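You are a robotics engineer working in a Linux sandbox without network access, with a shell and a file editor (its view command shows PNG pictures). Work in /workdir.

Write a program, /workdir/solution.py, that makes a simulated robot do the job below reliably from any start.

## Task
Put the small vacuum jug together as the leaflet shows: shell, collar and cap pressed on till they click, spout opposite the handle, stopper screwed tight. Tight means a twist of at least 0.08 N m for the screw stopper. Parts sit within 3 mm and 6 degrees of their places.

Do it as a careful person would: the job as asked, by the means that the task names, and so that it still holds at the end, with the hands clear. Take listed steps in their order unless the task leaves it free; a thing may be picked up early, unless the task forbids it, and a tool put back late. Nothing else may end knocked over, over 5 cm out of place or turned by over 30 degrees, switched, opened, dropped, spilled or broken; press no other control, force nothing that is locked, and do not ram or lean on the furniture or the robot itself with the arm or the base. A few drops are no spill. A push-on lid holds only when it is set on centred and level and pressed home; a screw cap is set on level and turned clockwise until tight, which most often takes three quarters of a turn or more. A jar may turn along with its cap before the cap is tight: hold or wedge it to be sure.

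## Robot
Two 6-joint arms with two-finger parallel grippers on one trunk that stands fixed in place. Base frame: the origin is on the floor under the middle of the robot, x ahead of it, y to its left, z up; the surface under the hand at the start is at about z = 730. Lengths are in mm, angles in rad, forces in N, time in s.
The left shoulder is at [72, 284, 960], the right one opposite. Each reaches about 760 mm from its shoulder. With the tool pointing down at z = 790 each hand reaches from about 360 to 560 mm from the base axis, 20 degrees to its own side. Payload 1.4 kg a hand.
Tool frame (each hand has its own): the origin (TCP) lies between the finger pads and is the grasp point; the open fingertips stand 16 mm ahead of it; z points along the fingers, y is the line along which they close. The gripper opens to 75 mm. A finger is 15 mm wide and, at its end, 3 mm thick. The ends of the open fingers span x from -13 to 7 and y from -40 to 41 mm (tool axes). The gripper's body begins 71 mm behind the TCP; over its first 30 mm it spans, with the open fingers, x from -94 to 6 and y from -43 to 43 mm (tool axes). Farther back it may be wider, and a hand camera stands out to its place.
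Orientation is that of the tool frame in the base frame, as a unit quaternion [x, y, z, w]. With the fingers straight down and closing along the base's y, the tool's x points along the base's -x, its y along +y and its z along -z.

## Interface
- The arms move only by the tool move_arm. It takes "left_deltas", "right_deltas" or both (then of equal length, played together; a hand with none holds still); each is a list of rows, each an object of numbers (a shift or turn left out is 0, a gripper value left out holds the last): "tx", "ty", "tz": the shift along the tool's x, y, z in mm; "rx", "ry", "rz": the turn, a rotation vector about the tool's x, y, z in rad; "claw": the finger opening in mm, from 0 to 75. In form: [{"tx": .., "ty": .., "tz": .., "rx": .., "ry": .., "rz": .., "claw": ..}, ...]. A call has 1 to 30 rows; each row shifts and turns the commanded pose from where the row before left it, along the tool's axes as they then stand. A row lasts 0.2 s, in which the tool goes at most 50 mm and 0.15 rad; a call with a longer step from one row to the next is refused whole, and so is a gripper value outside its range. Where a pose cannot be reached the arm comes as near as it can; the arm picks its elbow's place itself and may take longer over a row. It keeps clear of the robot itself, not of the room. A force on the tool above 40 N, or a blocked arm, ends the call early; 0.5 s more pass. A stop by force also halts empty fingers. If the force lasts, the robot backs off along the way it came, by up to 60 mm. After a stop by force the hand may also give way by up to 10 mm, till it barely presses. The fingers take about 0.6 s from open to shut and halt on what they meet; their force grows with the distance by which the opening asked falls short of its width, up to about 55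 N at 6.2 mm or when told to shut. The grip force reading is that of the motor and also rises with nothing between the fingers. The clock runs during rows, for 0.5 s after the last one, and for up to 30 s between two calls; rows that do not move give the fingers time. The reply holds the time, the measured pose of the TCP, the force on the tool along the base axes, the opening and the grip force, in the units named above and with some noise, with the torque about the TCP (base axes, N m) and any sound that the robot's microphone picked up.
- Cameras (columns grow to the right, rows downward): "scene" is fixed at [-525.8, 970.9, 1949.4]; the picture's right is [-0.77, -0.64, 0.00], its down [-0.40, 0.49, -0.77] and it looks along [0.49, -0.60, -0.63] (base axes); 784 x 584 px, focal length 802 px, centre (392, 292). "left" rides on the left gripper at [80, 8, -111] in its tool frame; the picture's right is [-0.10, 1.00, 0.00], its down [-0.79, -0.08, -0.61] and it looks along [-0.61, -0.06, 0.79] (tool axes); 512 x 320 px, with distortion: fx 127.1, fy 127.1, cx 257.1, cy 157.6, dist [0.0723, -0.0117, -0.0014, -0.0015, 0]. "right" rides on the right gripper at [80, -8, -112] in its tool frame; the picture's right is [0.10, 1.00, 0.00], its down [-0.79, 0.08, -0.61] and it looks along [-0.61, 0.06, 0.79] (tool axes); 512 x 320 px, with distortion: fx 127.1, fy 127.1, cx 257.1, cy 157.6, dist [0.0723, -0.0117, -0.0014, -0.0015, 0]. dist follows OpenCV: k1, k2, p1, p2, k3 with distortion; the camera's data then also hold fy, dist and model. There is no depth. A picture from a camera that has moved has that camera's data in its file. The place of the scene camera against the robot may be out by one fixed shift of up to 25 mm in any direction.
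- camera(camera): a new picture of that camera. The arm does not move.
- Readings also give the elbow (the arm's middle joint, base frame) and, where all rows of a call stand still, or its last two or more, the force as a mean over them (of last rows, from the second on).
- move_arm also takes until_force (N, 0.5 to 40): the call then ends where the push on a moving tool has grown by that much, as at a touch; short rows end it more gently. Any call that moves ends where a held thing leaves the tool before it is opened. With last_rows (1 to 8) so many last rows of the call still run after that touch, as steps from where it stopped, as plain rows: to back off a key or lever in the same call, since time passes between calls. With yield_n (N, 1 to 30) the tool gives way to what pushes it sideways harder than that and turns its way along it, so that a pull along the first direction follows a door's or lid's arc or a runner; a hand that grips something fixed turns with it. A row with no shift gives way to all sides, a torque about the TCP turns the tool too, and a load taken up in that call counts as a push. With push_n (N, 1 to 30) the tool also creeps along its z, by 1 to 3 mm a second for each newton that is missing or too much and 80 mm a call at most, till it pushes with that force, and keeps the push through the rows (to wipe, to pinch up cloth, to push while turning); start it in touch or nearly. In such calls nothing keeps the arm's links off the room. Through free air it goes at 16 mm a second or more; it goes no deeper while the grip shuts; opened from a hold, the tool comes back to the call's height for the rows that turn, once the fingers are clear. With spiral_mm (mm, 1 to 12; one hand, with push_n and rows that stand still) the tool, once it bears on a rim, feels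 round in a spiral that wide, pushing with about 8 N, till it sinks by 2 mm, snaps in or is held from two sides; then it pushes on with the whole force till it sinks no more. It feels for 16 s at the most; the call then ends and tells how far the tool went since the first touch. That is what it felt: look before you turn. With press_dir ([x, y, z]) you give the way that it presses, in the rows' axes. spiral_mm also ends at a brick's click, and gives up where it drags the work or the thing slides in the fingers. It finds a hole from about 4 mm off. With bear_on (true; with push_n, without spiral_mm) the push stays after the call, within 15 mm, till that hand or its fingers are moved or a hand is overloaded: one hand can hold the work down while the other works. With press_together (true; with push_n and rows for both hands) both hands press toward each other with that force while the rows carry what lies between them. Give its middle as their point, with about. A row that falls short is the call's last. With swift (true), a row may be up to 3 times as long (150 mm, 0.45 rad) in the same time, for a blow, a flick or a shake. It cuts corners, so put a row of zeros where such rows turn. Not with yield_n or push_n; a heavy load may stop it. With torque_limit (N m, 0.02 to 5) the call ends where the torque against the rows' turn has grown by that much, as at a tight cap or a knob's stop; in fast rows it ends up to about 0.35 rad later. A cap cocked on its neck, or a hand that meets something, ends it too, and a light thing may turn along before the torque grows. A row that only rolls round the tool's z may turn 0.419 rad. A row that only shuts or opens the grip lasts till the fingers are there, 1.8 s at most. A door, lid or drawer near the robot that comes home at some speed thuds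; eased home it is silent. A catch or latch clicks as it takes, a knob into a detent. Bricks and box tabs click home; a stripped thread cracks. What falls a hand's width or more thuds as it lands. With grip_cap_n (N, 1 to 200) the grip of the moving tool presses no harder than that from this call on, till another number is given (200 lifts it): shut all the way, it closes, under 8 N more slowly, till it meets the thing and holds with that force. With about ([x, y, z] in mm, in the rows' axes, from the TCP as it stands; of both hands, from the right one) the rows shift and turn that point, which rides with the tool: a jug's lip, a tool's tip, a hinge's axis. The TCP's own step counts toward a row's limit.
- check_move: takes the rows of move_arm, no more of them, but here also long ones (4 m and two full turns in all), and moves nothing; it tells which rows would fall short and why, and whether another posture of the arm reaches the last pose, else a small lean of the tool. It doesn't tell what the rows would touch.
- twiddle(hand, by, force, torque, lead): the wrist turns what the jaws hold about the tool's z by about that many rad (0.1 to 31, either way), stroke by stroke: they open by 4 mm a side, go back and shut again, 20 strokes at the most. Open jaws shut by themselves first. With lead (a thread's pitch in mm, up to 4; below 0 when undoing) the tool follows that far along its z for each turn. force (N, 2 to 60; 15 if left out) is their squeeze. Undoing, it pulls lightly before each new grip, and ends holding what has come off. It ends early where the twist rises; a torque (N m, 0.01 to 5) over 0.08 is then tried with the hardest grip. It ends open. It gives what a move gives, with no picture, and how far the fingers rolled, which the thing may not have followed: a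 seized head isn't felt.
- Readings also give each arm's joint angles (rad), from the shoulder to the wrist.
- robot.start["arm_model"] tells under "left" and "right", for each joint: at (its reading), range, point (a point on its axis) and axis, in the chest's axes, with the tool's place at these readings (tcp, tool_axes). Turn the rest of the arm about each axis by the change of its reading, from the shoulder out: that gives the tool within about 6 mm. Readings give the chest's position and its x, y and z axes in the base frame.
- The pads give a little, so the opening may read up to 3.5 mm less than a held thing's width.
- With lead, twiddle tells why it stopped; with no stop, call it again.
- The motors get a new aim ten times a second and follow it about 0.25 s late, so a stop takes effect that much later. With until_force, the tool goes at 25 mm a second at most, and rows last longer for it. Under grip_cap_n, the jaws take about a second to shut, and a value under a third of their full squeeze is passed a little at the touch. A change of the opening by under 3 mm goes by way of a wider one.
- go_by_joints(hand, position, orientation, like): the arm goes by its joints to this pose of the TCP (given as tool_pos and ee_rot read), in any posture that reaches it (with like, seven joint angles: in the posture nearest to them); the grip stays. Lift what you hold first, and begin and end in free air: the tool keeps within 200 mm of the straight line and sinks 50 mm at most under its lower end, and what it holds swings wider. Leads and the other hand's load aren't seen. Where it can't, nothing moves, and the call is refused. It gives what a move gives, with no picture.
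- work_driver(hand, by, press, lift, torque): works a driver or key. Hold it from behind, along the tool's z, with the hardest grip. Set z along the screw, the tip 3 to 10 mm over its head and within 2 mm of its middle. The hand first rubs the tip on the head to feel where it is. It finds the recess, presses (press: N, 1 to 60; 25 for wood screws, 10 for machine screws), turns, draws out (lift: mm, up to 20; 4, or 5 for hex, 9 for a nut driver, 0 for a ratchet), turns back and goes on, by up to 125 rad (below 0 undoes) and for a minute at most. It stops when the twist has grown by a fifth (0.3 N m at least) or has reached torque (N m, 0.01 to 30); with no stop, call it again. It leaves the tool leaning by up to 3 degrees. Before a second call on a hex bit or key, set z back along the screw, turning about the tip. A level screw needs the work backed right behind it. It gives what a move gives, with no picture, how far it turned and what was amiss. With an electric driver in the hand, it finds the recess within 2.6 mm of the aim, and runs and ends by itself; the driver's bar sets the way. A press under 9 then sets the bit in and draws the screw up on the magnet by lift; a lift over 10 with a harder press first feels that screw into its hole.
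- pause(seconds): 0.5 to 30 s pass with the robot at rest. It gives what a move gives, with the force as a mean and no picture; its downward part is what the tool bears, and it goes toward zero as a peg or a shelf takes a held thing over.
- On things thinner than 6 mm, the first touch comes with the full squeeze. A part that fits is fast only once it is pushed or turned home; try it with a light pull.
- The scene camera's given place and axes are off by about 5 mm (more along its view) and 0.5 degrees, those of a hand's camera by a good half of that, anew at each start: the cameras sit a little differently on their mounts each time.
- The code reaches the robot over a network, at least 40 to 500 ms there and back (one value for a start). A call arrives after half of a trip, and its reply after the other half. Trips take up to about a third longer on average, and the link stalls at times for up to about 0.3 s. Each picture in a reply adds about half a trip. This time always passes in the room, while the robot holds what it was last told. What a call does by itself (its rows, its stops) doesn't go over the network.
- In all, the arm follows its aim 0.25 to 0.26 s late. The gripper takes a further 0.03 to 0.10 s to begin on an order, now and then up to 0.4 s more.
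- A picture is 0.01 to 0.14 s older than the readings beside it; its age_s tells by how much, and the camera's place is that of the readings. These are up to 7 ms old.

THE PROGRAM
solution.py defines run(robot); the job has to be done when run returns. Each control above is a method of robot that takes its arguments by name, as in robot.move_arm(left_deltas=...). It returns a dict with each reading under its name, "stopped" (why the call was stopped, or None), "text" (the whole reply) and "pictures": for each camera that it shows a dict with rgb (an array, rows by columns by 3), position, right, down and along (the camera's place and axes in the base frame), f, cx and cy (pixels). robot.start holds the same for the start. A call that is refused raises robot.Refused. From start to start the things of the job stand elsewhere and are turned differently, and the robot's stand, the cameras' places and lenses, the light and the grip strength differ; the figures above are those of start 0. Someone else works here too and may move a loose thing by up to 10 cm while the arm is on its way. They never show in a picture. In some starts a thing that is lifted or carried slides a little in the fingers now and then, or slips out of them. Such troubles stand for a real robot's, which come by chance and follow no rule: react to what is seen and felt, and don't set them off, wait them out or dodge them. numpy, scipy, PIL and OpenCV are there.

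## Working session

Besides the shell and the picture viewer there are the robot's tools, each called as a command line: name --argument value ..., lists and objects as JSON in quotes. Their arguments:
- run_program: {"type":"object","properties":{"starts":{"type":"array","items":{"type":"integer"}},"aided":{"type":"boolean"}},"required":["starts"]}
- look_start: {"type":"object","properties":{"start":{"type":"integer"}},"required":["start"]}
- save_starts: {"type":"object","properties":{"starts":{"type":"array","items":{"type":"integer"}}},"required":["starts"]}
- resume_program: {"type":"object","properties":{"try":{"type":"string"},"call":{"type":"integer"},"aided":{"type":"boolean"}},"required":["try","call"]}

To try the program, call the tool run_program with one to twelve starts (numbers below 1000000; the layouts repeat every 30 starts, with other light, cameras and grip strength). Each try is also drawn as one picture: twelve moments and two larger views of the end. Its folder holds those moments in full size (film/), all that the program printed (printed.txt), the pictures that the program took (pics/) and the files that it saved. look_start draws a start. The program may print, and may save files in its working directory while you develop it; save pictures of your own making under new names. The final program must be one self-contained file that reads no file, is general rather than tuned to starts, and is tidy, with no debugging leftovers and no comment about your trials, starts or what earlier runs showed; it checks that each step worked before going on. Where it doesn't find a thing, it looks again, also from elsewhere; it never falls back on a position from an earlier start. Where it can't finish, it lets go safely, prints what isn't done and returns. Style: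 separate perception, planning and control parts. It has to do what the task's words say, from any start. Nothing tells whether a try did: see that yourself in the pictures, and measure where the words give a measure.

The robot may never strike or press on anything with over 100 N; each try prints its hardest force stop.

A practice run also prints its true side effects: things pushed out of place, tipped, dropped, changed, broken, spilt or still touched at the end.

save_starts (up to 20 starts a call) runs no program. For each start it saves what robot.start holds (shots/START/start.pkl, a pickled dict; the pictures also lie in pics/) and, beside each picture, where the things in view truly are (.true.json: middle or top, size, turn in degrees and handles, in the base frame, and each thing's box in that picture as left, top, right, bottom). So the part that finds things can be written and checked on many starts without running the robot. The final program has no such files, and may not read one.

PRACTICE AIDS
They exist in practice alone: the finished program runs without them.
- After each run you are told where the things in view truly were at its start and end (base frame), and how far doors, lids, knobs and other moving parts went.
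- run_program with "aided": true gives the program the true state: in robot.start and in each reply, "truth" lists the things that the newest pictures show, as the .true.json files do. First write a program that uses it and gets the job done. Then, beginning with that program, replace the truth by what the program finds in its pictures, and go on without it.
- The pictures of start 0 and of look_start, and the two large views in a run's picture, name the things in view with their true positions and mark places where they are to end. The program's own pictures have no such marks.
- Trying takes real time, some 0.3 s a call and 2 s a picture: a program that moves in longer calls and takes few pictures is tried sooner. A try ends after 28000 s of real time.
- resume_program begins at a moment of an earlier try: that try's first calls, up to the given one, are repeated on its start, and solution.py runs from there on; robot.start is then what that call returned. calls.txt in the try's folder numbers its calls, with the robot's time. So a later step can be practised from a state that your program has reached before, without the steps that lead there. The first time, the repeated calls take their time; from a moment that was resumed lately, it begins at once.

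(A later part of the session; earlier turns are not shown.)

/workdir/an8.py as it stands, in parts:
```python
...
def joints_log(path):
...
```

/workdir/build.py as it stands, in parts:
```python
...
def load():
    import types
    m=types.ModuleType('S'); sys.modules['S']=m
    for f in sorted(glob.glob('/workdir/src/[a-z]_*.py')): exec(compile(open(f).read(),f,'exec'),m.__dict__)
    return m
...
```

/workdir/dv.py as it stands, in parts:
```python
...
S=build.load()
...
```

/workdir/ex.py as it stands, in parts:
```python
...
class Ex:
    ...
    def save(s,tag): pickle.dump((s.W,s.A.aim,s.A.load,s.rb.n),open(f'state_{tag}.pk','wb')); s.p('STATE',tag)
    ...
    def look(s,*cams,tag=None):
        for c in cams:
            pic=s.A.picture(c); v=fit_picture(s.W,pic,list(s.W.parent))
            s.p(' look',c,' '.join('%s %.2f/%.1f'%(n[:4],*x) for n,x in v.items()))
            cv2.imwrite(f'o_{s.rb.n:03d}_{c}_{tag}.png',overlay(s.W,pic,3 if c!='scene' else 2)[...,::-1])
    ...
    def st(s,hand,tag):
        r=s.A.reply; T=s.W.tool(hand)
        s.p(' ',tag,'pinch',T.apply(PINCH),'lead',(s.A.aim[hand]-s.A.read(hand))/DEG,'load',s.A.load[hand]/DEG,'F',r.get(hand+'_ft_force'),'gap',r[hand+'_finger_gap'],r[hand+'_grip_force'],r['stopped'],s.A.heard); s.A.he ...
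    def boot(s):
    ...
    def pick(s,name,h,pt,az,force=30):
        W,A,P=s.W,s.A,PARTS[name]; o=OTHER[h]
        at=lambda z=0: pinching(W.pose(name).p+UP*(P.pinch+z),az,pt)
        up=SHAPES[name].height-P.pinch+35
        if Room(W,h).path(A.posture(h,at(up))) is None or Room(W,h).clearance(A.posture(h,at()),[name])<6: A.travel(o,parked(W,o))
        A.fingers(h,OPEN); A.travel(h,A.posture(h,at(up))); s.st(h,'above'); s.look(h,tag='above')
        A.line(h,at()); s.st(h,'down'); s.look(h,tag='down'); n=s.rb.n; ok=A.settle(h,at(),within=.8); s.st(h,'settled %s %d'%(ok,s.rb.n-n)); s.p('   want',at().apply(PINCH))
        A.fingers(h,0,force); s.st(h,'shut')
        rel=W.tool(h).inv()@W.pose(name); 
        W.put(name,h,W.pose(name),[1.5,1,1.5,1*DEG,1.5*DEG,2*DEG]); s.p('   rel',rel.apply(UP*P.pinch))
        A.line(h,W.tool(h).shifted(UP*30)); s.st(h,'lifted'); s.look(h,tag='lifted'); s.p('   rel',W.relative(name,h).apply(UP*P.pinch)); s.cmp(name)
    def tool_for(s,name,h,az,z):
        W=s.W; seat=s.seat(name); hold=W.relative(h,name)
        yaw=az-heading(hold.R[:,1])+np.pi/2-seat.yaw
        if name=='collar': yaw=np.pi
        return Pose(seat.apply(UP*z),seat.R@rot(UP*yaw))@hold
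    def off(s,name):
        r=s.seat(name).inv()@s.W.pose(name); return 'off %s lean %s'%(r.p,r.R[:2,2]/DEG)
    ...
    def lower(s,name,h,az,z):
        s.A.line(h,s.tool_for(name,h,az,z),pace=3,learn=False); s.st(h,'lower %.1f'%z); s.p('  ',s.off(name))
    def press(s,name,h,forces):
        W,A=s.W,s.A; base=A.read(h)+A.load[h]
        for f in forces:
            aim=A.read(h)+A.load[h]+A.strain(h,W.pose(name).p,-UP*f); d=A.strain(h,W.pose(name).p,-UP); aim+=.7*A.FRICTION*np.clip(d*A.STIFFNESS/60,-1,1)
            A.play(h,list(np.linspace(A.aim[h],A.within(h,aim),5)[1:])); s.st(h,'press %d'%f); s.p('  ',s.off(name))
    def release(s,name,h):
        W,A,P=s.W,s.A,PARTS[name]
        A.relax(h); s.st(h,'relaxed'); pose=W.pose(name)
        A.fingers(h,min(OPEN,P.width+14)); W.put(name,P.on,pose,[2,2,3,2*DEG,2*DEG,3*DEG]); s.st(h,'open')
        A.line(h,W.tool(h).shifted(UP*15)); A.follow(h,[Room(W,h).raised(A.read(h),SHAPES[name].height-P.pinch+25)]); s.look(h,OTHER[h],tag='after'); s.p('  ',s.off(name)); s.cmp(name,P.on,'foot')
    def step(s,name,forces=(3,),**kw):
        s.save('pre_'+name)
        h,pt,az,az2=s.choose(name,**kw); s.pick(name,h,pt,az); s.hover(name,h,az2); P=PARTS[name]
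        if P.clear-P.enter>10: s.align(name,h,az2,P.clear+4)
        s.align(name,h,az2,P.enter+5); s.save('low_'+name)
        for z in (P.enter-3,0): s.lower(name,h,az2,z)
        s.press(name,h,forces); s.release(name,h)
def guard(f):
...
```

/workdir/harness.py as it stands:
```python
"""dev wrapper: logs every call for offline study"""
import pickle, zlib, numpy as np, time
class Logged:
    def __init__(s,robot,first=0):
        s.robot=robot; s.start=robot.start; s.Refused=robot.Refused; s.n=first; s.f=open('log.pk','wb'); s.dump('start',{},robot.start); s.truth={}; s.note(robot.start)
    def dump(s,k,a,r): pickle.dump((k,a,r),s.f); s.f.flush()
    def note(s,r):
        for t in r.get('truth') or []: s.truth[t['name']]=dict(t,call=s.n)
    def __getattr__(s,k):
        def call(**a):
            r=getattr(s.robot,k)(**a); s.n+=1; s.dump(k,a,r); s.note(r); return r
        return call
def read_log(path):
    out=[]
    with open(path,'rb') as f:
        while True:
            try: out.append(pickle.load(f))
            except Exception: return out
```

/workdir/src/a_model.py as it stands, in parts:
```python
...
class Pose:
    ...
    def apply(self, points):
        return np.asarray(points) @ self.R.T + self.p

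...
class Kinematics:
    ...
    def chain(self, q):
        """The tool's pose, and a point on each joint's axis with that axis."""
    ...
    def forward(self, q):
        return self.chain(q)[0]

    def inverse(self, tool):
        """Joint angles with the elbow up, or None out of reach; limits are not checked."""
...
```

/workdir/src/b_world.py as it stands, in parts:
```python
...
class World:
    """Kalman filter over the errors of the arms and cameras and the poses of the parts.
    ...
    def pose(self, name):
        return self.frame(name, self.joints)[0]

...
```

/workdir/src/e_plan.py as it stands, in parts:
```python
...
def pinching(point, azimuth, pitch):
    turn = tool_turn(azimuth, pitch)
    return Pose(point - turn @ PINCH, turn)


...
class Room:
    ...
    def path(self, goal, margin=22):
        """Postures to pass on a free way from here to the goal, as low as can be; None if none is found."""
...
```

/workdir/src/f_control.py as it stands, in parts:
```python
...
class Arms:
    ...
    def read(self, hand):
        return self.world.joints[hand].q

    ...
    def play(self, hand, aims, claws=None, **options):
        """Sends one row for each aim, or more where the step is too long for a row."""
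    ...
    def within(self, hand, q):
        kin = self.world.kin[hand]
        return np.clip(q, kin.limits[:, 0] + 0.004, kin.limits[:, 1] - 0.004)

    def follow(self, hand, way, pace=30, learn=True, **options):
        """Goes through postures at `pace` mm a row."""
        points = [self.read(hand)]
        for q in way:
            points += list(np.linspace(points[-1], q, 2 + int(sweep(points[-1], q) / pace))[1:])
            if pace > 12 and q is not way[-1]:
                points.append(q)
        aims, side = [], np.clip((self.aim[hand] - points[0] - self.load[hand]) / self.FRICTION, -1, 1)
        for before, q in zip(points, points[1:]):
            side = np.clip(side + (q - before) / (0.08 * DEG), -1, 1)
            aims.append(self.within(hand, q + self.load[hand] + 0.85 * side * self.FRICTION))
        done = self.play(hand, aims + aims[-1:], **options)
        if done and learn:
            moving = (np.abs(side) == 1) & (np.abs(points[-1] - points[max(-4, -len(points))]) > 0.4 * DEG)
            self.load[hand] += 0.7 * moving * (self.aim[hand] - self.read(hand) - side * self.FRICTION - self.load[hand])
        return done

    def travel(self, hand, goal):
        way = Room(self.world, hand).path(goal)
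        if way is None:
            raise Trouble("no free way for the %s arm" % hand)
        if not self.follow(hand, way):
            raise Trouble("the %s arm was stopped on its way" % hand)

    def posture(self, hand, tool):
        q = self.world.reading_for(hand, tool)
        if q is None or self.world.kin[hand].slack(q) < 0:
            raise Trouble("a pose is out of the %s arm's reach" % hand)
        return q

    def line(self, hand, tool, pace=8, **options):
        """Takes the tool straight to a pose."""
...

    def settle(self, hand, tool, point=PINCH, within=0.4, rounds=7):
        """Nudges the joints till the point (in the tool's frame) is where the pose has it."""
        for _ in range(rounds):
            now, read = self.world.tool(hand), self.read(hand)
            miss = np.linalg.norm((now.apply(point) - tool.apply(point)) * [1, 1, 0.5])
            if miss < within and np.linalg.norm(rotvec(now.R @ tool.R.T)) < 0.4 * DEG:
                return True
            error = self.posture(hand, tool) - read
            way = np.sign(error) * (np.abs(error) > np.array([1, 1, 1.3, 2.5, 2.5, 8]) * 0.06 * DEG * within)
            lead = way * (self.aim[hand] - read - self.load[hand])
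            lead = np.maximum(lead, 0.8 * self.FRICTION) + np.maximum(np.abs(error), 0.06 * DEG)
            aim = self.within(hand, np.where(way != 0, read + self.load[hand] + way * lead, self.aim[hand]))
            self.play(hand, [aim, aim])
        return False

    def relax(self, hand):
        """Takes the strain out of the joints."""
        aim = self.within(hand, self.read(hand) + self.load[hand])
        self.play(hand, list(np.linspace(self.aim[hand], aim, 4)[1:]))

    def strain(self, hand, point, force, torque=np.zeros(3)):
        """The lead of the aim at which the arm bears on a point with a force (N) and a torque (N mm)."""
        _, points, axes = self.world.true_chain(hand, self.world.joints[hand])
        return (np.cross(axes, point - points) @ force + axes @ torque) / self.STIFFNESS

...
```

View /workdir/v/a.png

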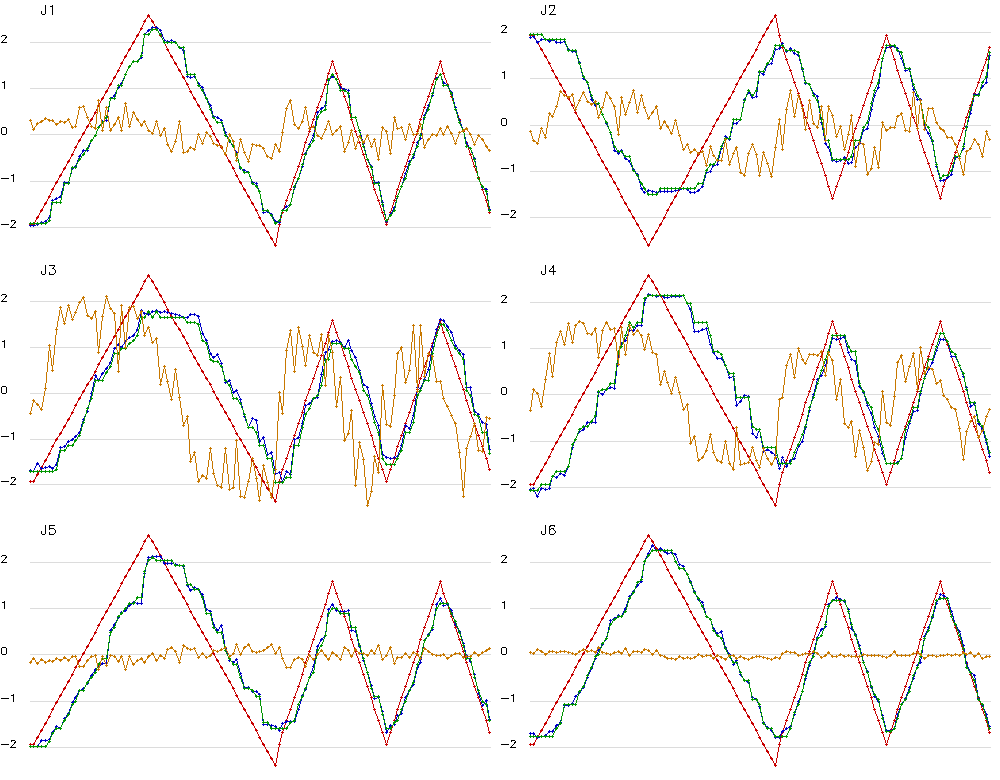

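```bash
cd /workdir; cat > an10.py <<'EOF'
from an8 import *
L=read_log('runs/010_start27/log.pk'); W=S.World(L[0][2]); R=[r for k,a,r in L[5:]]
for k in ('right_tool_pos','right_ee_rot','right_joint angles','right_ft_force','right_ft_torque'):
    x=np.array([r[k] for r in R]); print(k,np.array2string(np.diff(x,axis=0).std(0)/1.414,precision=5),np.array2string(x[-1]-x[0],precision=4))
D=[x for x in joints_log('runs/010_start27/log.pk') if x['h']=='left'][3:]
X=np.array([np.r_[x['aim']-x['q'],1] for x in D]); Y=np.array([L[x['i']][2]['left_ft_force']+L[x['i']][2]['left_ft_torque'] for x in D])
B=np.linalg.lstsq(X,Y,rcond=None)[0]; print(B.T); print((Y-X@B).std(0),Y.std(0))
tool,P,A=W.kin['left'].chain(D[30]['q']); Jt=np.hstack([np.cross(A,tool.p-P)/1000,A]); print(-np.linalg.inv(Jt)*[80,80,80,10,10,10]); print(-np.linalg.pinv(Jt[:,:3])*[80,80,80,10,10,10])
print(L[6][2]['text'])
L=read_log('runs/009_start27/log.pk'); print({k:v for k,v in L[5][2]['pictures']['left'].items() if k!='rgb'})
EOF
python an10.py
```

```text
right_tool_pos [0.      0.02337 0.     ] [ 0.  -0.1  0. ]
right_ee_rot [0. 0. 0. 0.] [0. 0. 0. 0.]
right_joint angles [0.      0.      0.      0.00013 0.      0.      0.     ] [0.    0.    0.    0.002 0.    0.    0.   ]
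right_ft_force [0.47972 0.51261 0.48834] [-0.8  0.2  0. ]
right_ft_torque [0.02252 0.0188  0.0198 ] [-0.05 -0.01  0.05]
[[  30.94 -141.97  138.49  134.52  -27.75  -79.49    0.08]
 [   4.1    61.61   28.66   14.      6.74   57.15    0.33]
 [ -16.77  -17.08   75.92   57.8   -14.36   -6.93   -0.18]
 [  -0.58    1.21    0.12   -0.81   -1.21   -0.22    0.  ]
 [   1.13   -0.04   -1.19   -3.26   -1.79    1.76   -0.  ]
 [   3.01   -0.15   -0.94   -2.12   -0.52   -3.32   -0.01]]
[1.06 0.53 0.75 0.02 0.02 0.03] [3.8  0.62 1.43 0.04 0.05 0.05]
[[  39.98 -304.86  379.83   -9.05    1.09    4.89]
 [ 224.68   58.33  -73.61    3.7     6.15   27.46]
 [  -0.      5.78  309.97  -39.47   -0.      0.  ]
 [ -38.6   -13.64   16.59   -2.29  -10.66   -2.56]
 [   6.87  -74.43   96.18  -12.53    1.9     0.46]
 [   1.33   -2.46    3.39   -0.74   -2.15   -9.62]]
[[  33.31 -105.24  122.27   24.4    -1.97   -0.28]
 [ 182.87   16.73  -20.66   -4.02  -11.04    3.  ]
 [  -0.93  188.7    74.     -8.65   -0.15    0.35]]
time: 9.9
left_tool_pos: [434.3, 256.3, 965.9]
left_ee_rot: [0.001, 0.989, -0.015, 0.146]
left_ft_force: [0.3, 0.8, -1.1]
left_ft_torque: [0.05, -0.01, -0.06]
left_finger_gap: 75.0
left_grip_force: 0.0
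left_joint angles: [0.105, 0.297, 0.0, 1.531, 1.021, 1.571, 0.103]
left_elbow: [155.9, 290.1, 1212.9]
right_tool_pos: [301.2, -141.1, 1016.2]
right_ee_rot: [-0.004, 1.0, 0.004, -0.002]
right_ft_force: [-0.6, 0.9, 0.4]
right_ft_torque: [0.0, 0.0, -0.01]
right_finger_gap: 75.0
right_grip_force: 0.1
right_joint angles: [0.504, 0.218, 0.0, 1.438, 1.484, 1.562, 0.496]
right_elbow: [128.0, -263.0, 1217.9]
left joints allow a turn about the tool's z of: [2.269, -1.92]
chest position: [0.2, 0.1, 960.2]
chest axes: [[1.0, 0.0, 0.0], [0.0, 1.0, 0.0], [0.0, 0.0, 1.0]]
{'position': array([ 321.6,  202.9, 1067.3]), 'right': array([ 1.  , -0.  , -0.04]), 'down': array([ 0.03, -0.62,  0.79]), 'along': array([-0.03, -0.79, -0.62]), 'f': 127.1, 'cx': 257.1, 'cy': 157.6, 'fy': 127.1, 'dist': array([ 0.07, -0.01, -0.  , -0.  ,  0.  ]), 'model': 'radial', 'age_s': 0.029}
```

```bash
cd /workdir; cat > solution.py <<'EOF'
import sys; sys.path.insert(0,'/workdir')
from ex import *
def run(robot):
    e=Ex(robot); A,W=e.A,e.W; h='left'; K=W.kin[h]
    q0=K.inverse(pinching(np.array([460,250,960.]),0,15*DEG))
    A.follow(h,[q0]); rng=np.random.default_rng(0)
    alt=lambda n,k=1:(-1.)**(np.arange(n)//k)
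    P={'f1':alt(8),'f1.5':1.5*alt(8),'f2':2*alt(8),'s.8':.8*alt(8,2),'s1.1':1.1*alt(8,2),
       'fd2':np.linspace(2,.4,12)*alt(12),'fd1.5':np.linspace(1.5,.3,12)*alt(12),'fd1.5s':np.linspace(1.5,.4,6)*alt(6),'fd1.2l':np.linspace(1.2,.4,20)*alt(20),'sd1.3':np.linspace(1.3,.4,16)*alt(16,2),'fd3':np.linspace(3,.4,16)*alt(16)}
    for name,p in P.items():
        E=[];X=[]
        for k in range(10):
            q=q0+rng.uniform(-.5,.5,6)*DEG
            A.play(h,[q+A.FRICTION*a for a in p]+[q]); E.append((A.read(h)-q)/DEG); X.append(K.forward(A.read(h)).p-K.forward(q).p)
        e.p('%-7s'%name,np.mean(E,0),np.std(E,0),np.std(X,0))
EOF
```

```text
(no output)
```

run_program --starts '[27,3]' --aided true

```text
start 27: the program ran to its end; ended at 424 s after 111 calls; force stops 0; side effects: none; picture: runs/011_start27/film.png
truly, at the start (base frame, mm): jug foot middle [325.0, 32.0, 741.0], turned 15.0 degrees; buffer ring middle [335.0, 171.0, 738.0], turned -8.0 degrees; silvered liner middle [391.0, 277.0, 805.0], turned -17.0 degrees; sealing ring middle [335.0, -180.0, 735.0], turned 74.0 degrees; tea infuser middle [536.0, -153.0, 770.0], turned 15.0 degrees; steel shell middle [321.0, 440.0, 804.0], turned 123.0 degrees; pouring collar middle [485.0, 31.0, 750.0], turned -70.0 degrees; screw stopper middle [470.0, 147.0, 743.0], turned 59.0 degrees; steel cap middle [248.0, -330.0, 737.0], turned 24.0 degrees
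truly, at the end (base frame, mm): jug foot middle [325.0, 32.0, 741.0], turned 15.0 degrees; buffer ring middle [335.0, 171.0, 738.0], turned -8.0 degrees; silvered liner middle [391.0, 277.0, 805.0], turned -17.0 degrees; sealing ring middle [335.0, -180.0, 735.0], turned 74.0 degrees; tea infuser middle [536.0, -153.0, 770.0], turned 15.0 degrees; steel shell middle [321.0, 440.0, 804.0], turned 123.0 degrees; pouring collar middle [485.0, 31.0, 750.0], turned -70.0 degrees; screw stopper middle [470.0, 147.0, 743.0], turned 59.0 degrees; steel cap middle [248.0, -330.0, 737.0], turned 24.0 degrees; leaflet middle [714.0, 15.0, 863.0], turned -98.0 degrees

start 3: the program ran to its end; ended at 424 s after 111 calls; force stops 0; side effects: none; picture: runs/011_start3/film.png
truly, at the start (base frame, mm): jug foot middle [440.0, 105.0, 741.0], turned 59.0 degrees; buffer ring middle [304.0, 213.0, 738.0], turned -79.0 degrees; silvered liner middle [513.0, 251.0, 805.0], turned -35.0 degrees; sealing ring middle [421.0, -81.0, 735.0], turned 125.0 degrees; tea infuser middle [550.0, -41.0, 770.0], turned 144.0 degrees; steel shell middle [303.0, 406.0, 804.0], turned 157.0 degrees; pouring collar middle [291.0, 5.0, 750.0], turned -178.0 degrees; screw stopper middle [406.0, -210.0, 743.0], turned 5.0 degrees; steel cap middle [539.0, -351.0, 737.0], turned -178.0 degrees
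truly, at the end (base frame, mm): jug foot middle [440.0, 105.0, 741.0], turned 59.0 degrees; buffer ring middle [304.0, 213.0, 738.0], turned -79.0 degrees; silvered liner middle [513.0, 251.0, 805.0], turned -35.0 degrees; sealing ring middle [421.0, -81.0, 735.0], turned 125.0 degrees; tea infuser middle [550.0, -41.0, 770.0], turned 144.0 degrees; steel shell middle [303.0, 406.0, 804.0], turned 157.0 degrees; pouring collar middle [291.0, 5.0, 750.0], turned -178.0 degrees; screw stopper middle [406.0, -210.0, 743.0], turned 5.0 degrees; steel cap middle [539.0, -351.0, 737.0], turned -178.0 degrees; leaflet middle [718.0, 99.0, 863.0], turned -91.0 degrees
```

```bash
cd /workdir; cat runs/011_start*/out.txt
```

```text
[11] f1      [ 0.11  0.11  0.06  0.14 -0.01  0.05] [0.12 0.21 0.31 0.28 0.21 0.22] [1.68 0.85 2.48]
[21] f1.5    [ 0.1   0.16  0.23 -0.16  0.03  0.06] [0.06 0.1  0.35 0.18 0.09 0.12] [1.08 0.51 1.35]
[31] f2      [ 0.06 -0.18  0.51 -0.31 -0.1  -0.04] [0.12 0.35 0.45 0.22 0.09 0.13] [1.15 0.68 0.43]
[41] s.8     [ 0.07  0.35  0.1  -0.   -0.01  0.1 ] [0.06 0.29 0.23 0.2  0.1  0.15] [0.98 0.4  2.32]
[51] s1.1    [ 0.03  0.33 -0.05  0.05 -0.09 -0.06] [0.08 0.17 0.13 0.11 0.1  0.14] [0.54 0.61 1.24]
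[61] fd2     [0.09 0.08 0.17 0.08 0.01 0.07] [0.07 0.12 0.22 0.17 0.09 0.14] [0.59 0.5  0.68]
[71] fd1.5   [-0.    0.02  0.31  0.06 -0.02  0.03] [0.09 0.26 0.21 0.18 0.18 0.17] [1.36 0.88 2.03]
[81] fd1.5s  [ 0.06 -0.01  0.28  0.15  0.14  0.11] [0.11 0.21 0.27 0.2  0.18 0.14] [0.78 0.84 1.46]
[91] fd1.2l  [ 0.    0.08  0.36 -0.05  0.01  0.02] [0.13 0.21 0.2  0.21 0.17 0.2 ] [1.   1.06 1.67]
[101] sd1.3   [ 0.02  0.23  0.44 -0.3  -0.1  -0.1 ] [0.08 0.2  0.25 0.24 0.08 0.1 ] [0.8  0.35 1.02]
[111] fd3     [ 0.06  0.24  0.64 -0.64 -0.14 -0.15] [0.07 0.21 0.32 0.17 0.07 0.11] [0.97 0.46 0.78]
[11] f1      [-0.03 -0.25  0.17 -0.   -0.06 -0.03] [0.08 0.29 0.32 0.25 0.17 0.16] [1.63 0.74 2.31]
[21] f1.5    [-0.01  0.15  0.21 -0.02 -0.02 -0.04] [0.12 0.14 0.27 0.2  0.06 0.12] [0.69 0.78 0.97]
[31] f2      [-0.    0.12  0.26 -0.33 -0.13 -0.18] [0.09 0.24 0.34 0.2  0.04 0.1 ] [0.77 0.7  0.89]
[41] s.8     [-0.01  0.47 -0.13 -0.01  0.02 -0.05] [0.15 0.24 0.3  0.18 0.08 0.13] [1.37 0.89 2.04]
[51] s1.1    [-0.02  0.42 -0.06 -0.06 -0.02 -0.03] [0.1  0.15 0.21 0.14 0.08 0.15] [0.74 0.7  1.49]
[61] fd2     [ 0.01  0.26  0.1   0.   -0.01 -0.07] [0.07 0.17 0.29 0.18 0.07 0.1 ] [0.86 0.46 1.18]
[71] fd1.5   [-0.02  0.12  0.37 -0.02  0.05 -0.05] [0.13 0.22 0.41 0.29 0.12 0.12] [1.14 0.95 2.47]
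[81] fd1.5s  [ 0.04  0.28  0.43 -0.01  0.14  0.05] [0.14 0.21 0.25 0.22 0.1  0.13] [1.02 0.92 1.39]
[91] fd1.2l  [-0.09  0.27  0.48 -0.19 -0.04 -0.18] [0.11 0.22 0.29 0.14 0.17 0.18] [0.98 0.97 1.76]
[101] sd1.3   [-0.06  0.19  0.52 -0.42 -0.09 -0.19] [0.09 0.17 0.27 0.21 0.1  0.1 ] [0.72 0.72 1.37]
[111] fd3     [-0.1   0.26  0.71 -0.61 -0.09 -0.22] [0.06 0.23 0.3  0.24 0.08 0.07] [0.49 0.32 0.52]
```

```bash
cd /workdir; cat > solution.py <<'EOF'
import sys; sys.path.insert(0,'/workdir')
from ex import *
def run(robot):
    e=Ex(robot); A,W=e.A,e.W; h='left'; K=W.kin[h]
    q0=K.inverse(pinching(np.array([460,250,960.]),0,15*DEG))
    A.follow(h,[q0]); rng=np.random.default_rng(0)
    alt=lambda n,k=1:(-1.)**(np.arange(n)//k)
    tool,P,ax=K.chain(q0); J=np.cross(ax,tool.p-P)*A.FRICTION[:,None]
    sg=np.array(list(itertools.product([1,-1],repeat=6))); best=sg[np.argmin(np.linalg.norm(sg@J,axis=1))]; e.p(best,J)
    P={'f1.5':1.5*alt(8),'s1.1':1.1*alt(8,2),'s1.3':1.3*alt(8,2),'fd2':np.linspace(2,.4,12)*alt(12),'fd2b':np.linspace(2,.8,8)*alt(8),'sd':np.linspace(1.4,.7,12)*alt(12,2)}
    for s in (best,best*[1,1,1,-1,1,1]):
      for name,p in P.items():
        E=[];X=[]
        for k in range(10):
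            q=q0+rng.uniform(-.5,.5,6)*DEG
            A.play(h,[q+A.FRICTION*a*s for a in p]+[q]); E.append((A.read(h)-q)/DEG); X.append(K.forward(A.read(h)).p-K.forward(q).p)
        e.p('%-5s'%name,np.mean(E,0),np.std(E,0),np.mean(X,0),np.std(X,0))
EOF
```

```text
(no output)
```

run_program --starts '[27,3]' --aided true

```text
start 27: the program ran to its end; ended at 355 s after 121 calls; force stops 0; side effects: none; picture: runs/012_start27/film.png
truly, at the start (base frame, mm): jug foot middle [325.0, 32.0, 741.0], turned 15.0 degrees; buffer ring middle [335.0, 171.0, 738.0], turned -8.0 degrees; silvered liner middle [391.0, 277.0, 805.0], turned -17.0 degrees; sealing ring middle [335.0, -180.0, 735.0], turned 74.0 degrees; tea infuser middle [536.0, -153.0, 770.0], turned 15.0 degrees; steel shell middle [321.0, 440.0, 804.0], turned 123.0 degrees; pouring collar middle [485.0, 31.0, 750.0], turned -70.0 degrees; screw stopper middle [470.0, 147.0, 743.0], turned 59.0 degrees; steel cap middle [248.0, -330.0, 737.0], turned 24.0 degrees
truly, at the end (base frame, mm): jug foot middle [325.0, 32.0, 741.0], turned 15.0 degrees; buffer ring middle [335.0, 171.0, 738.0], turned -8.0 degrees; silvered liner middle [391.0, 277.0, 805.0], turned -17.0 degrees; sealing ring middle [335.0, -180.0, 735.0], turned 74.0 degrees; tea infuser middle [536.0, -153.0, 770.0], turned 15.0 degrees; steel shell middle [321.0, 440.0, 804.0], turned 123.0 degrees; pouring collar middle [485.0, 31.0, 750.0], turned -70.0 degrees; screw stopper middle [470.0, 147.0, 743.0], turned 59.0 degrees; steel cap middle [248.0, -330.0, 737.0], turned 24.0 degrees; leaflet middle [714.0, 15.0, 863.0], turned -98.0 degrees

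start 3: the program ran to its end; ended at 355 s after 121 calls; force stops 0; side effects: none; picture: runs/012_start3/film.png
truly, at the start (base frame, mm): jug foot middle [440.0, 105.0, 741.0], turned 59.0 degrees; buffer ring middle [304.0, 213.0, 738.0], turned -79.0 degrees; silvered liner middle [513.0, 251.0, 805.0], turned -35.0 degrees; sealing ring middle [421.0, -81.0, 735.0], turned 125.0 degrees; tea infuser middle [550.0, -41.0, 770.0], turned 144.0 degrees; steel shell middle [303.0, 406.0, 804.0], turned 157.0 degrees; pouring collar middle [291.0, 5.0, 750.0], turned -178.0 degrees; screw stopper middle [406.0, -210.0, 743.0], turned 5.0 degrees; steel cap middle [539.0, -351.0, 737.0], turned -178.0 degrees
truly, at the end (base frame, mm): jug foot middle [440.0, 105.0, 741.0], turned 59.0 degrees; buffer ring middle [304.0, 213.0, 738.0], turned -79.0 degrees; silvered liner middle [513.0, 251.0, 805.0], turned -35.0 degrees; sealing ring middle [421.0, -81.0, 735.0], turned 125.0 degrees; tea infuser middle [550.0, -41.0, 770.0], turned 144.0 degrees; steel shell middle [303.0, 406.0, 804.0], turned 157.0 degrees; pouring collar middle [291.0, 5.0, 750.0], turned -178.0 degrees; screw stopper middle [406.0, -210.0, 743.0], turned 5.0 degrees; steel cap middle [539.0, -351.0, 737.0], turned -178.0 degrees; leaflet middle [718.0, 99.0, 863.0], turned -91.0 degrees
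```

```bash
cd /workdir; cat runs/012_start*/out.txt
```

```text
[1] [ 1  1 -1  1  1 -1] [[-0.35 -2.77 -0.  ]
 [ 0.16 -0.02 -7.29]
 [-3.02  0.38 -3.56]
 [-2.95  0.37 -0.24]
 [ 0.27  2.16  0.  ]
 [ 0.   -0.5   0.  ]]
[11] f1.5  [ 0.06  0.26  0.03  0.11 -0.01  0.12] [0.1  0.26 0.26 0.24 0.11 0.18] [-0.59 -0.44 -1.87] [1.37 0.88 2.19]
[21] s1.1  [ 0.03  0.33  0.07  0.05 -0.05  0.02] [0.07 0.15 0.17 0.09 0.07 0.1 ] [-0.49 -0.27 -2.55] [0.66 0.51 1.09]
[31] s1.3  [ 0.08  0.23  0.24 -0.06 -0.04  0.21] [0.09 0.23 0.3  0.21 0.09 0.12] [-0.78 -0.75 -2.68] [0.45 0.7  0.47]
[41] fd2   [0.13 0.55 0.22 0.01 0.12 0.04] [0.1  0.21 0.24 0.22 0.14 0.19] [-0.93 -0.48 -4.71] [0.99 0.63 1.77]
[51] fd2b  [0.15 0.42 0.09 0.06 0.18 0.09] [0.1  0.26 0.21 0.19 0.13 0.12] [-0.63 -0.48 -3.2 ] [0.98 0.66 2.04]
[61] sd    [ 0.16  0.3   0.28 -0.06  0.14  0.09] [0.08 0.15 0.11 0.15 0.07 0.09] [-0.94 -0.66 -3.27] [0.59 0.56 1.25]
[71] f1.5  [ 0.13  0.15  0.38 -0.32  0.11  0.15] [0.11 0.22 0.24 0.19 0.16 0.15] [-0.24 -0.69 -2.66] [1.17 0.95 2.13]
[81] s1.1  [ 0.26  0.32  0.5  -0.38  0.14  0.22] [0.09 0.16 0.23 0.19 0.1  0.12] [-0.6  -1.55 -4.38] [0.74 0.42 0.71]
[91] s1.3  [ 0.17  0.33  0.5  -0.4   0.03  0.18] [0.09 0.19 0.25 0.19 0.08 0.11] [-0.46 -1.15 -4.43] [0.39 0.57 0.46]
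[101] fd2   [ 0.21  0.53  0.33 -0.57  0.18  0.08] [0.13 0.22 0.22 0.19 0.12 0.13] [ 1.02 -1.14 -4.88] [1.06 0.98 1.13]
[111] fd2b  [ 0.23  0.58  0.51 -0.63  0.28  0.1 ] [0.1  0.24 0.24 0.14 0.17 0.11] [ 0.5  -0.95 -6.06] [1.2  0.79 1.66]
[121] sd    [ 0.18  0.49  0.6  -0.65  0.14  0.  ] [0.06 0.15 0.2  0.09 0.05 0.13] [ 0.23 -0.9  -5.87] [0.73 0.5  0.72]
[1] [ 1  1 -1  1  1 -1] [[-0.35 -2.77 -0.  ]
 [ 0.16 -0.02 -7.29]
 [-3.02  0.38 -3.55]
 [-2.95  0.37 -0.24]
 [ 0.27  2.16  0.  ]
 [ 0.   -0.5   0.  ]]
[11] f1.5  [ 0.02 -0.06  0.18  0.05 -0.04  0.02] [0.08 0.29 0.2  0.17 0.06 0.07] [-0.97 -0.17 -0.49] [1.17 0.57 2.15]
[21] s1.1  [ 0.11  0.13  0.16 -0.    0.    0.09] [0.1  0.15 0.24 0.18 0.12 0.1 ] [-0.71 -0.73 -1.59] [0.55 0.55 1.14]
[31] s1.3  [ 0.08  0.19  0.18 -0.1  -0.18  0.16] [0.07 0.2  0.42 0.23 0.07 0.11] [-0.44 -1.16 -2.09] [0.98 0.56 0.88]
[41] fd2   [ 0.16  0.51 -0.08  0.16  0.06  0.04] [0.14 0.2  0.21 0.13 0.08 0.12] [-0.42 -0.95 -3.09] [0.89 0.81 1.7 ]
[51] fd2b  [0.1  0.3  0.18 0.09 0.04 0.03] [0.1  0.22 0.29 0.2  0.07 0.08] [-1.15 -0.48 -2.88] [0.81 0.67 1.92]
[61] sd    [ 0.11  0.18  0.32  0.   -0.05  0.05] [0.06 0.18 0.15 0.13 0.05 0.07] [-1.42 -0.82 -2.74] [0.42 0.51 1.28]
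[71] f1.5  [ 0.08  0.16  0.47 -0.15 -0.07  0.15] [0.14 0.2  0.35 0.27 0.16 0.08] [-1.38 -0.71 -3.22] [1.33 1.05 2.47]
[81] s1.1  [ 0.26  0.22  0.65 -0.28 -0.1   0.26] [0.1  0.11 0.22 0.1  0.11 0.07] [-1.73 -2.09 -4.44] [0.74 0.8  1.3 ]
[91] s1.3  [ 0.13  0.28  0.61 -0.23 -0.23  0.14] [0.06 0.2  0.32 0.21 0.12 0.1 ] [-1.69 -1.44 -4.68] [0.65 0.39 0.76]
[101] fd2   [ 0.1   0.4   0.26 -0.34 -0.07  0.01] [0.13 0.17 0.29 0.18 0.13 0.11] [ 0.31 -0.93 -3.74] [1.1  1.1  1.51]
[111] fd2b  [ 0.2   0.67  0.08 -0.2   0.04  0.04] [0.12 0.22 0.19 0.14 0.1  0.1 ] [ 0.43 -1.39 -4.78] [1.08 0.83 1.41]
[121] sd    [ 0.19  0.54  0.4  -0.39 -0.01 -0.03] [0.06 0.11 0.16 0.09 0.06 0.12] [-0.1  -1.36 -5.36] [0.71 0.43 1.07]
```

```bash
cd /workdir; python - <<'EOF'
s=open('/workdir/src/f_control.py').read()
a=s.index("    def settle("); b=s.index("    def relax(")
s=s[:a]+'''    def sway(self, hand, way, cycles=2, lead=0.0, learn=False, strength=1.0, **options):
        """Goes slowly through postures while the aims swing about them, so that the joints don't stick."""
        way = np.array(way)
        count = 4 * cycles
        swing = (-1.0) ** (np.arange(count) // 2) * np.minimum(1.25, 0.85 + 0.06 * np.arange(count)[::-1]) * strength
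        along = np.linspace(0, len(way) - 1, count - 2)
        points = np.stack([np.interp(along, range(len(way)), joint) for joint in way.T], 1)
        points = np.vstack([points, way[-1], way[-1]]) + self.load[hand] + lead
        aims = points + swing[:, None] * self.FRICTION * self.world.kin[hand].signs * [1, 1, -1, 1, -1, 1]
        done = self.play(hand, [self.within(hand, q) for q in np.vstack([aims, points[-1]])], **options)
        if done and learn:
            self.load[hand] += learn * (way[-1] - self.read(hand))
        return done

    def settle(self, hand, tool, point=PINCH, within=0.8, rounds=5):
        """Brings the point (in the tool's frame) to where the pose has it, and learns the joints' load."""
        for turn in range(rounds):
            self.sway(hand, [self.posture(hand, tool)], learn=0.8 if turn < 2 else 0.5)
            if np.linalg.norm((self.world.tool(hand).apply(point) - tool.apply(point)) * [1, 1, 0.6]) < within:
                return True
        return False

'''+s[b:]
s=s.replace("def follow(self, hand, way, pace=30, learn=True, **options):","def follow(self, hand, way, pace=30, **options):")
a=s.index("        done = self.play(hand, aims + aims[-1:], **options)"); b=s.index("    def travel(")
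s=s[:a]+"        return self.play(hand, aims, **options)\n\n"+s[b:]
open('/workdir/src/f_control.py','w').write(s)
s=open('/workdir/ex.py').read()
s=s.replace(",pace=3,learn=False",",pace=3")
s=s.replace("""    def press(s,name,h,forces):""","""    def enter(s,name,h,az,zs,force=1.5):
        W,A=s.W,s.A
        for z0,z1 in zip(zs,zs[1:]):
            way=[A.posture(h,s.tool_for(name,h,az,z)) for z in np.linspace(z0,z1,2+int(abs(z0-z1)/10))]
            A.sway(h,way,2+int(abs(z0-z1)/12)); s.st(h,'enter %.1f'%z1); s.p('  ',s.off(name))
    def push(s,name,h,forces):
        W,A=s.W,s.A; q=A.read(h); f0=0
        for f in forces:
            d=A.strain(h,W.pose(name).p,-UP)
            A.sway(h,[q+d*f0,q+d*f],2); f0=f; s.st(h,'push %d'%f); s.p('  ',s.off(name))
    def press(s,name,h,forces):""")
s=s.replace("""        for z in (P.enter-3,0): s.lower(name,h,az2,z)
        s.press(name,h,forces); s.release(name,h)""","""        s.enter(name,h,az2,[P.enter+5,P.enter-3,0,-3])
        s.push(name,h,forces); s.release(name,h)""")
s=s.replace("A.line(h,at()); s.st(h,'down'); s.look(h,tag='down'); n=s.rb.n; ok=A.settle(h,at(),within=.8)","A.line(h,at(6)); A.settle(h,at(4),rounds=1); s.st(h,'down'); s.look(h,tag='down'); n=s.rb.n; ok=A.settle(h,at(),within=1.1)")
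s=s.replace("s.p(' look',c,' '.join('%s %.2f/%.1f'%(n[:4],*x) for n,x in v.items()))","s.p(' look',c,' '.join('%s %.2f/%.1f'%(n[:4],*x) for n,x in v.items() if x[0]<.3 or s.W.parent[n] or n=='foot'))")
s=s.replace("'lead',(s.A.aim[hand]-s.A.read(hand))/DEG,'load',s.A.load[hand]/DEG,","")
open('/workdir/ex.py','w').write(s)
EOF
cat > solution.py <<'EOF'
import sys; sys.path.insert(0,'/workdir')
from ex import *
def run(robot):
    e=Ex(robot,'/workdir/runs/009_start27/state_pre_buffer.pk')
    e.step('buffer',(3,8)); e.step('liner',(3,8)); e.step('shell',(3,8,14,20,28)); e.save('end')
EOF
```

```text
(no output)
```

resume_program --try "009_start27" --call 18 --aided true

```text
start 27: the program ran to its end; ended at 343 s after 130 calls; force stops 1, the hardest at 46 N; side effects: vj shell is still touched; picture: runs/013_start27/film.png
truly, at the start (base frame, mm): jug foot middle [325.0, 32.0, 741.0], turned 15.0 degrees; buffer ring middle [335.0, 171.0, 738.0], turned -8.0 degrees; silvered liner middle [391.0, 277.0, 805.0], turned -17.0 degrees; sealing ring middle [335.0, -180.0, 735.0], turned 74.0 degrees; tea infuser middle [536.0, -153.0, 770.0], turned 15.0 degrees; steel shell middle [321.0, 440.0, 804.0], turned 123.0 degrees; pouring collar middle [485.0, 31.0, 750.0], turned -70.0 degrees; screw stopper middle [470.0, 147.0, 743.0], turned 59.0 degrees; steel cap middle [248.0, -330.0, 737.0], turned 24.0 degrees
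truly, at the end (base frame, mm): jug foot middle [327.0, 31.0, 741.0], turned 15.0 degrees; silvered liner middle [306.0, 52.0, 824.0], turned -59.0 degrees; sealing ring middle [335.0, -180.0, 735.0], turned 74.0 degrees; tea infuser middle [536.0, -153.0, 770.0], turned 15.0 degrees; steel shell middle [286.0, 42.0, 815.0], turned 33.0 degrees; pouring collar middle [485.0, 31.0, 750.0], turned -70.0 degrees; screw stopper middle [470.0, 147.0, 743.0], turned 59.0 degrees; steel cap middle [248.0, -330.0, 737.0], turned 24.0 degrees; leaflet middle [714.0, 15.0, 863.0], turned -98.0 degrees
```

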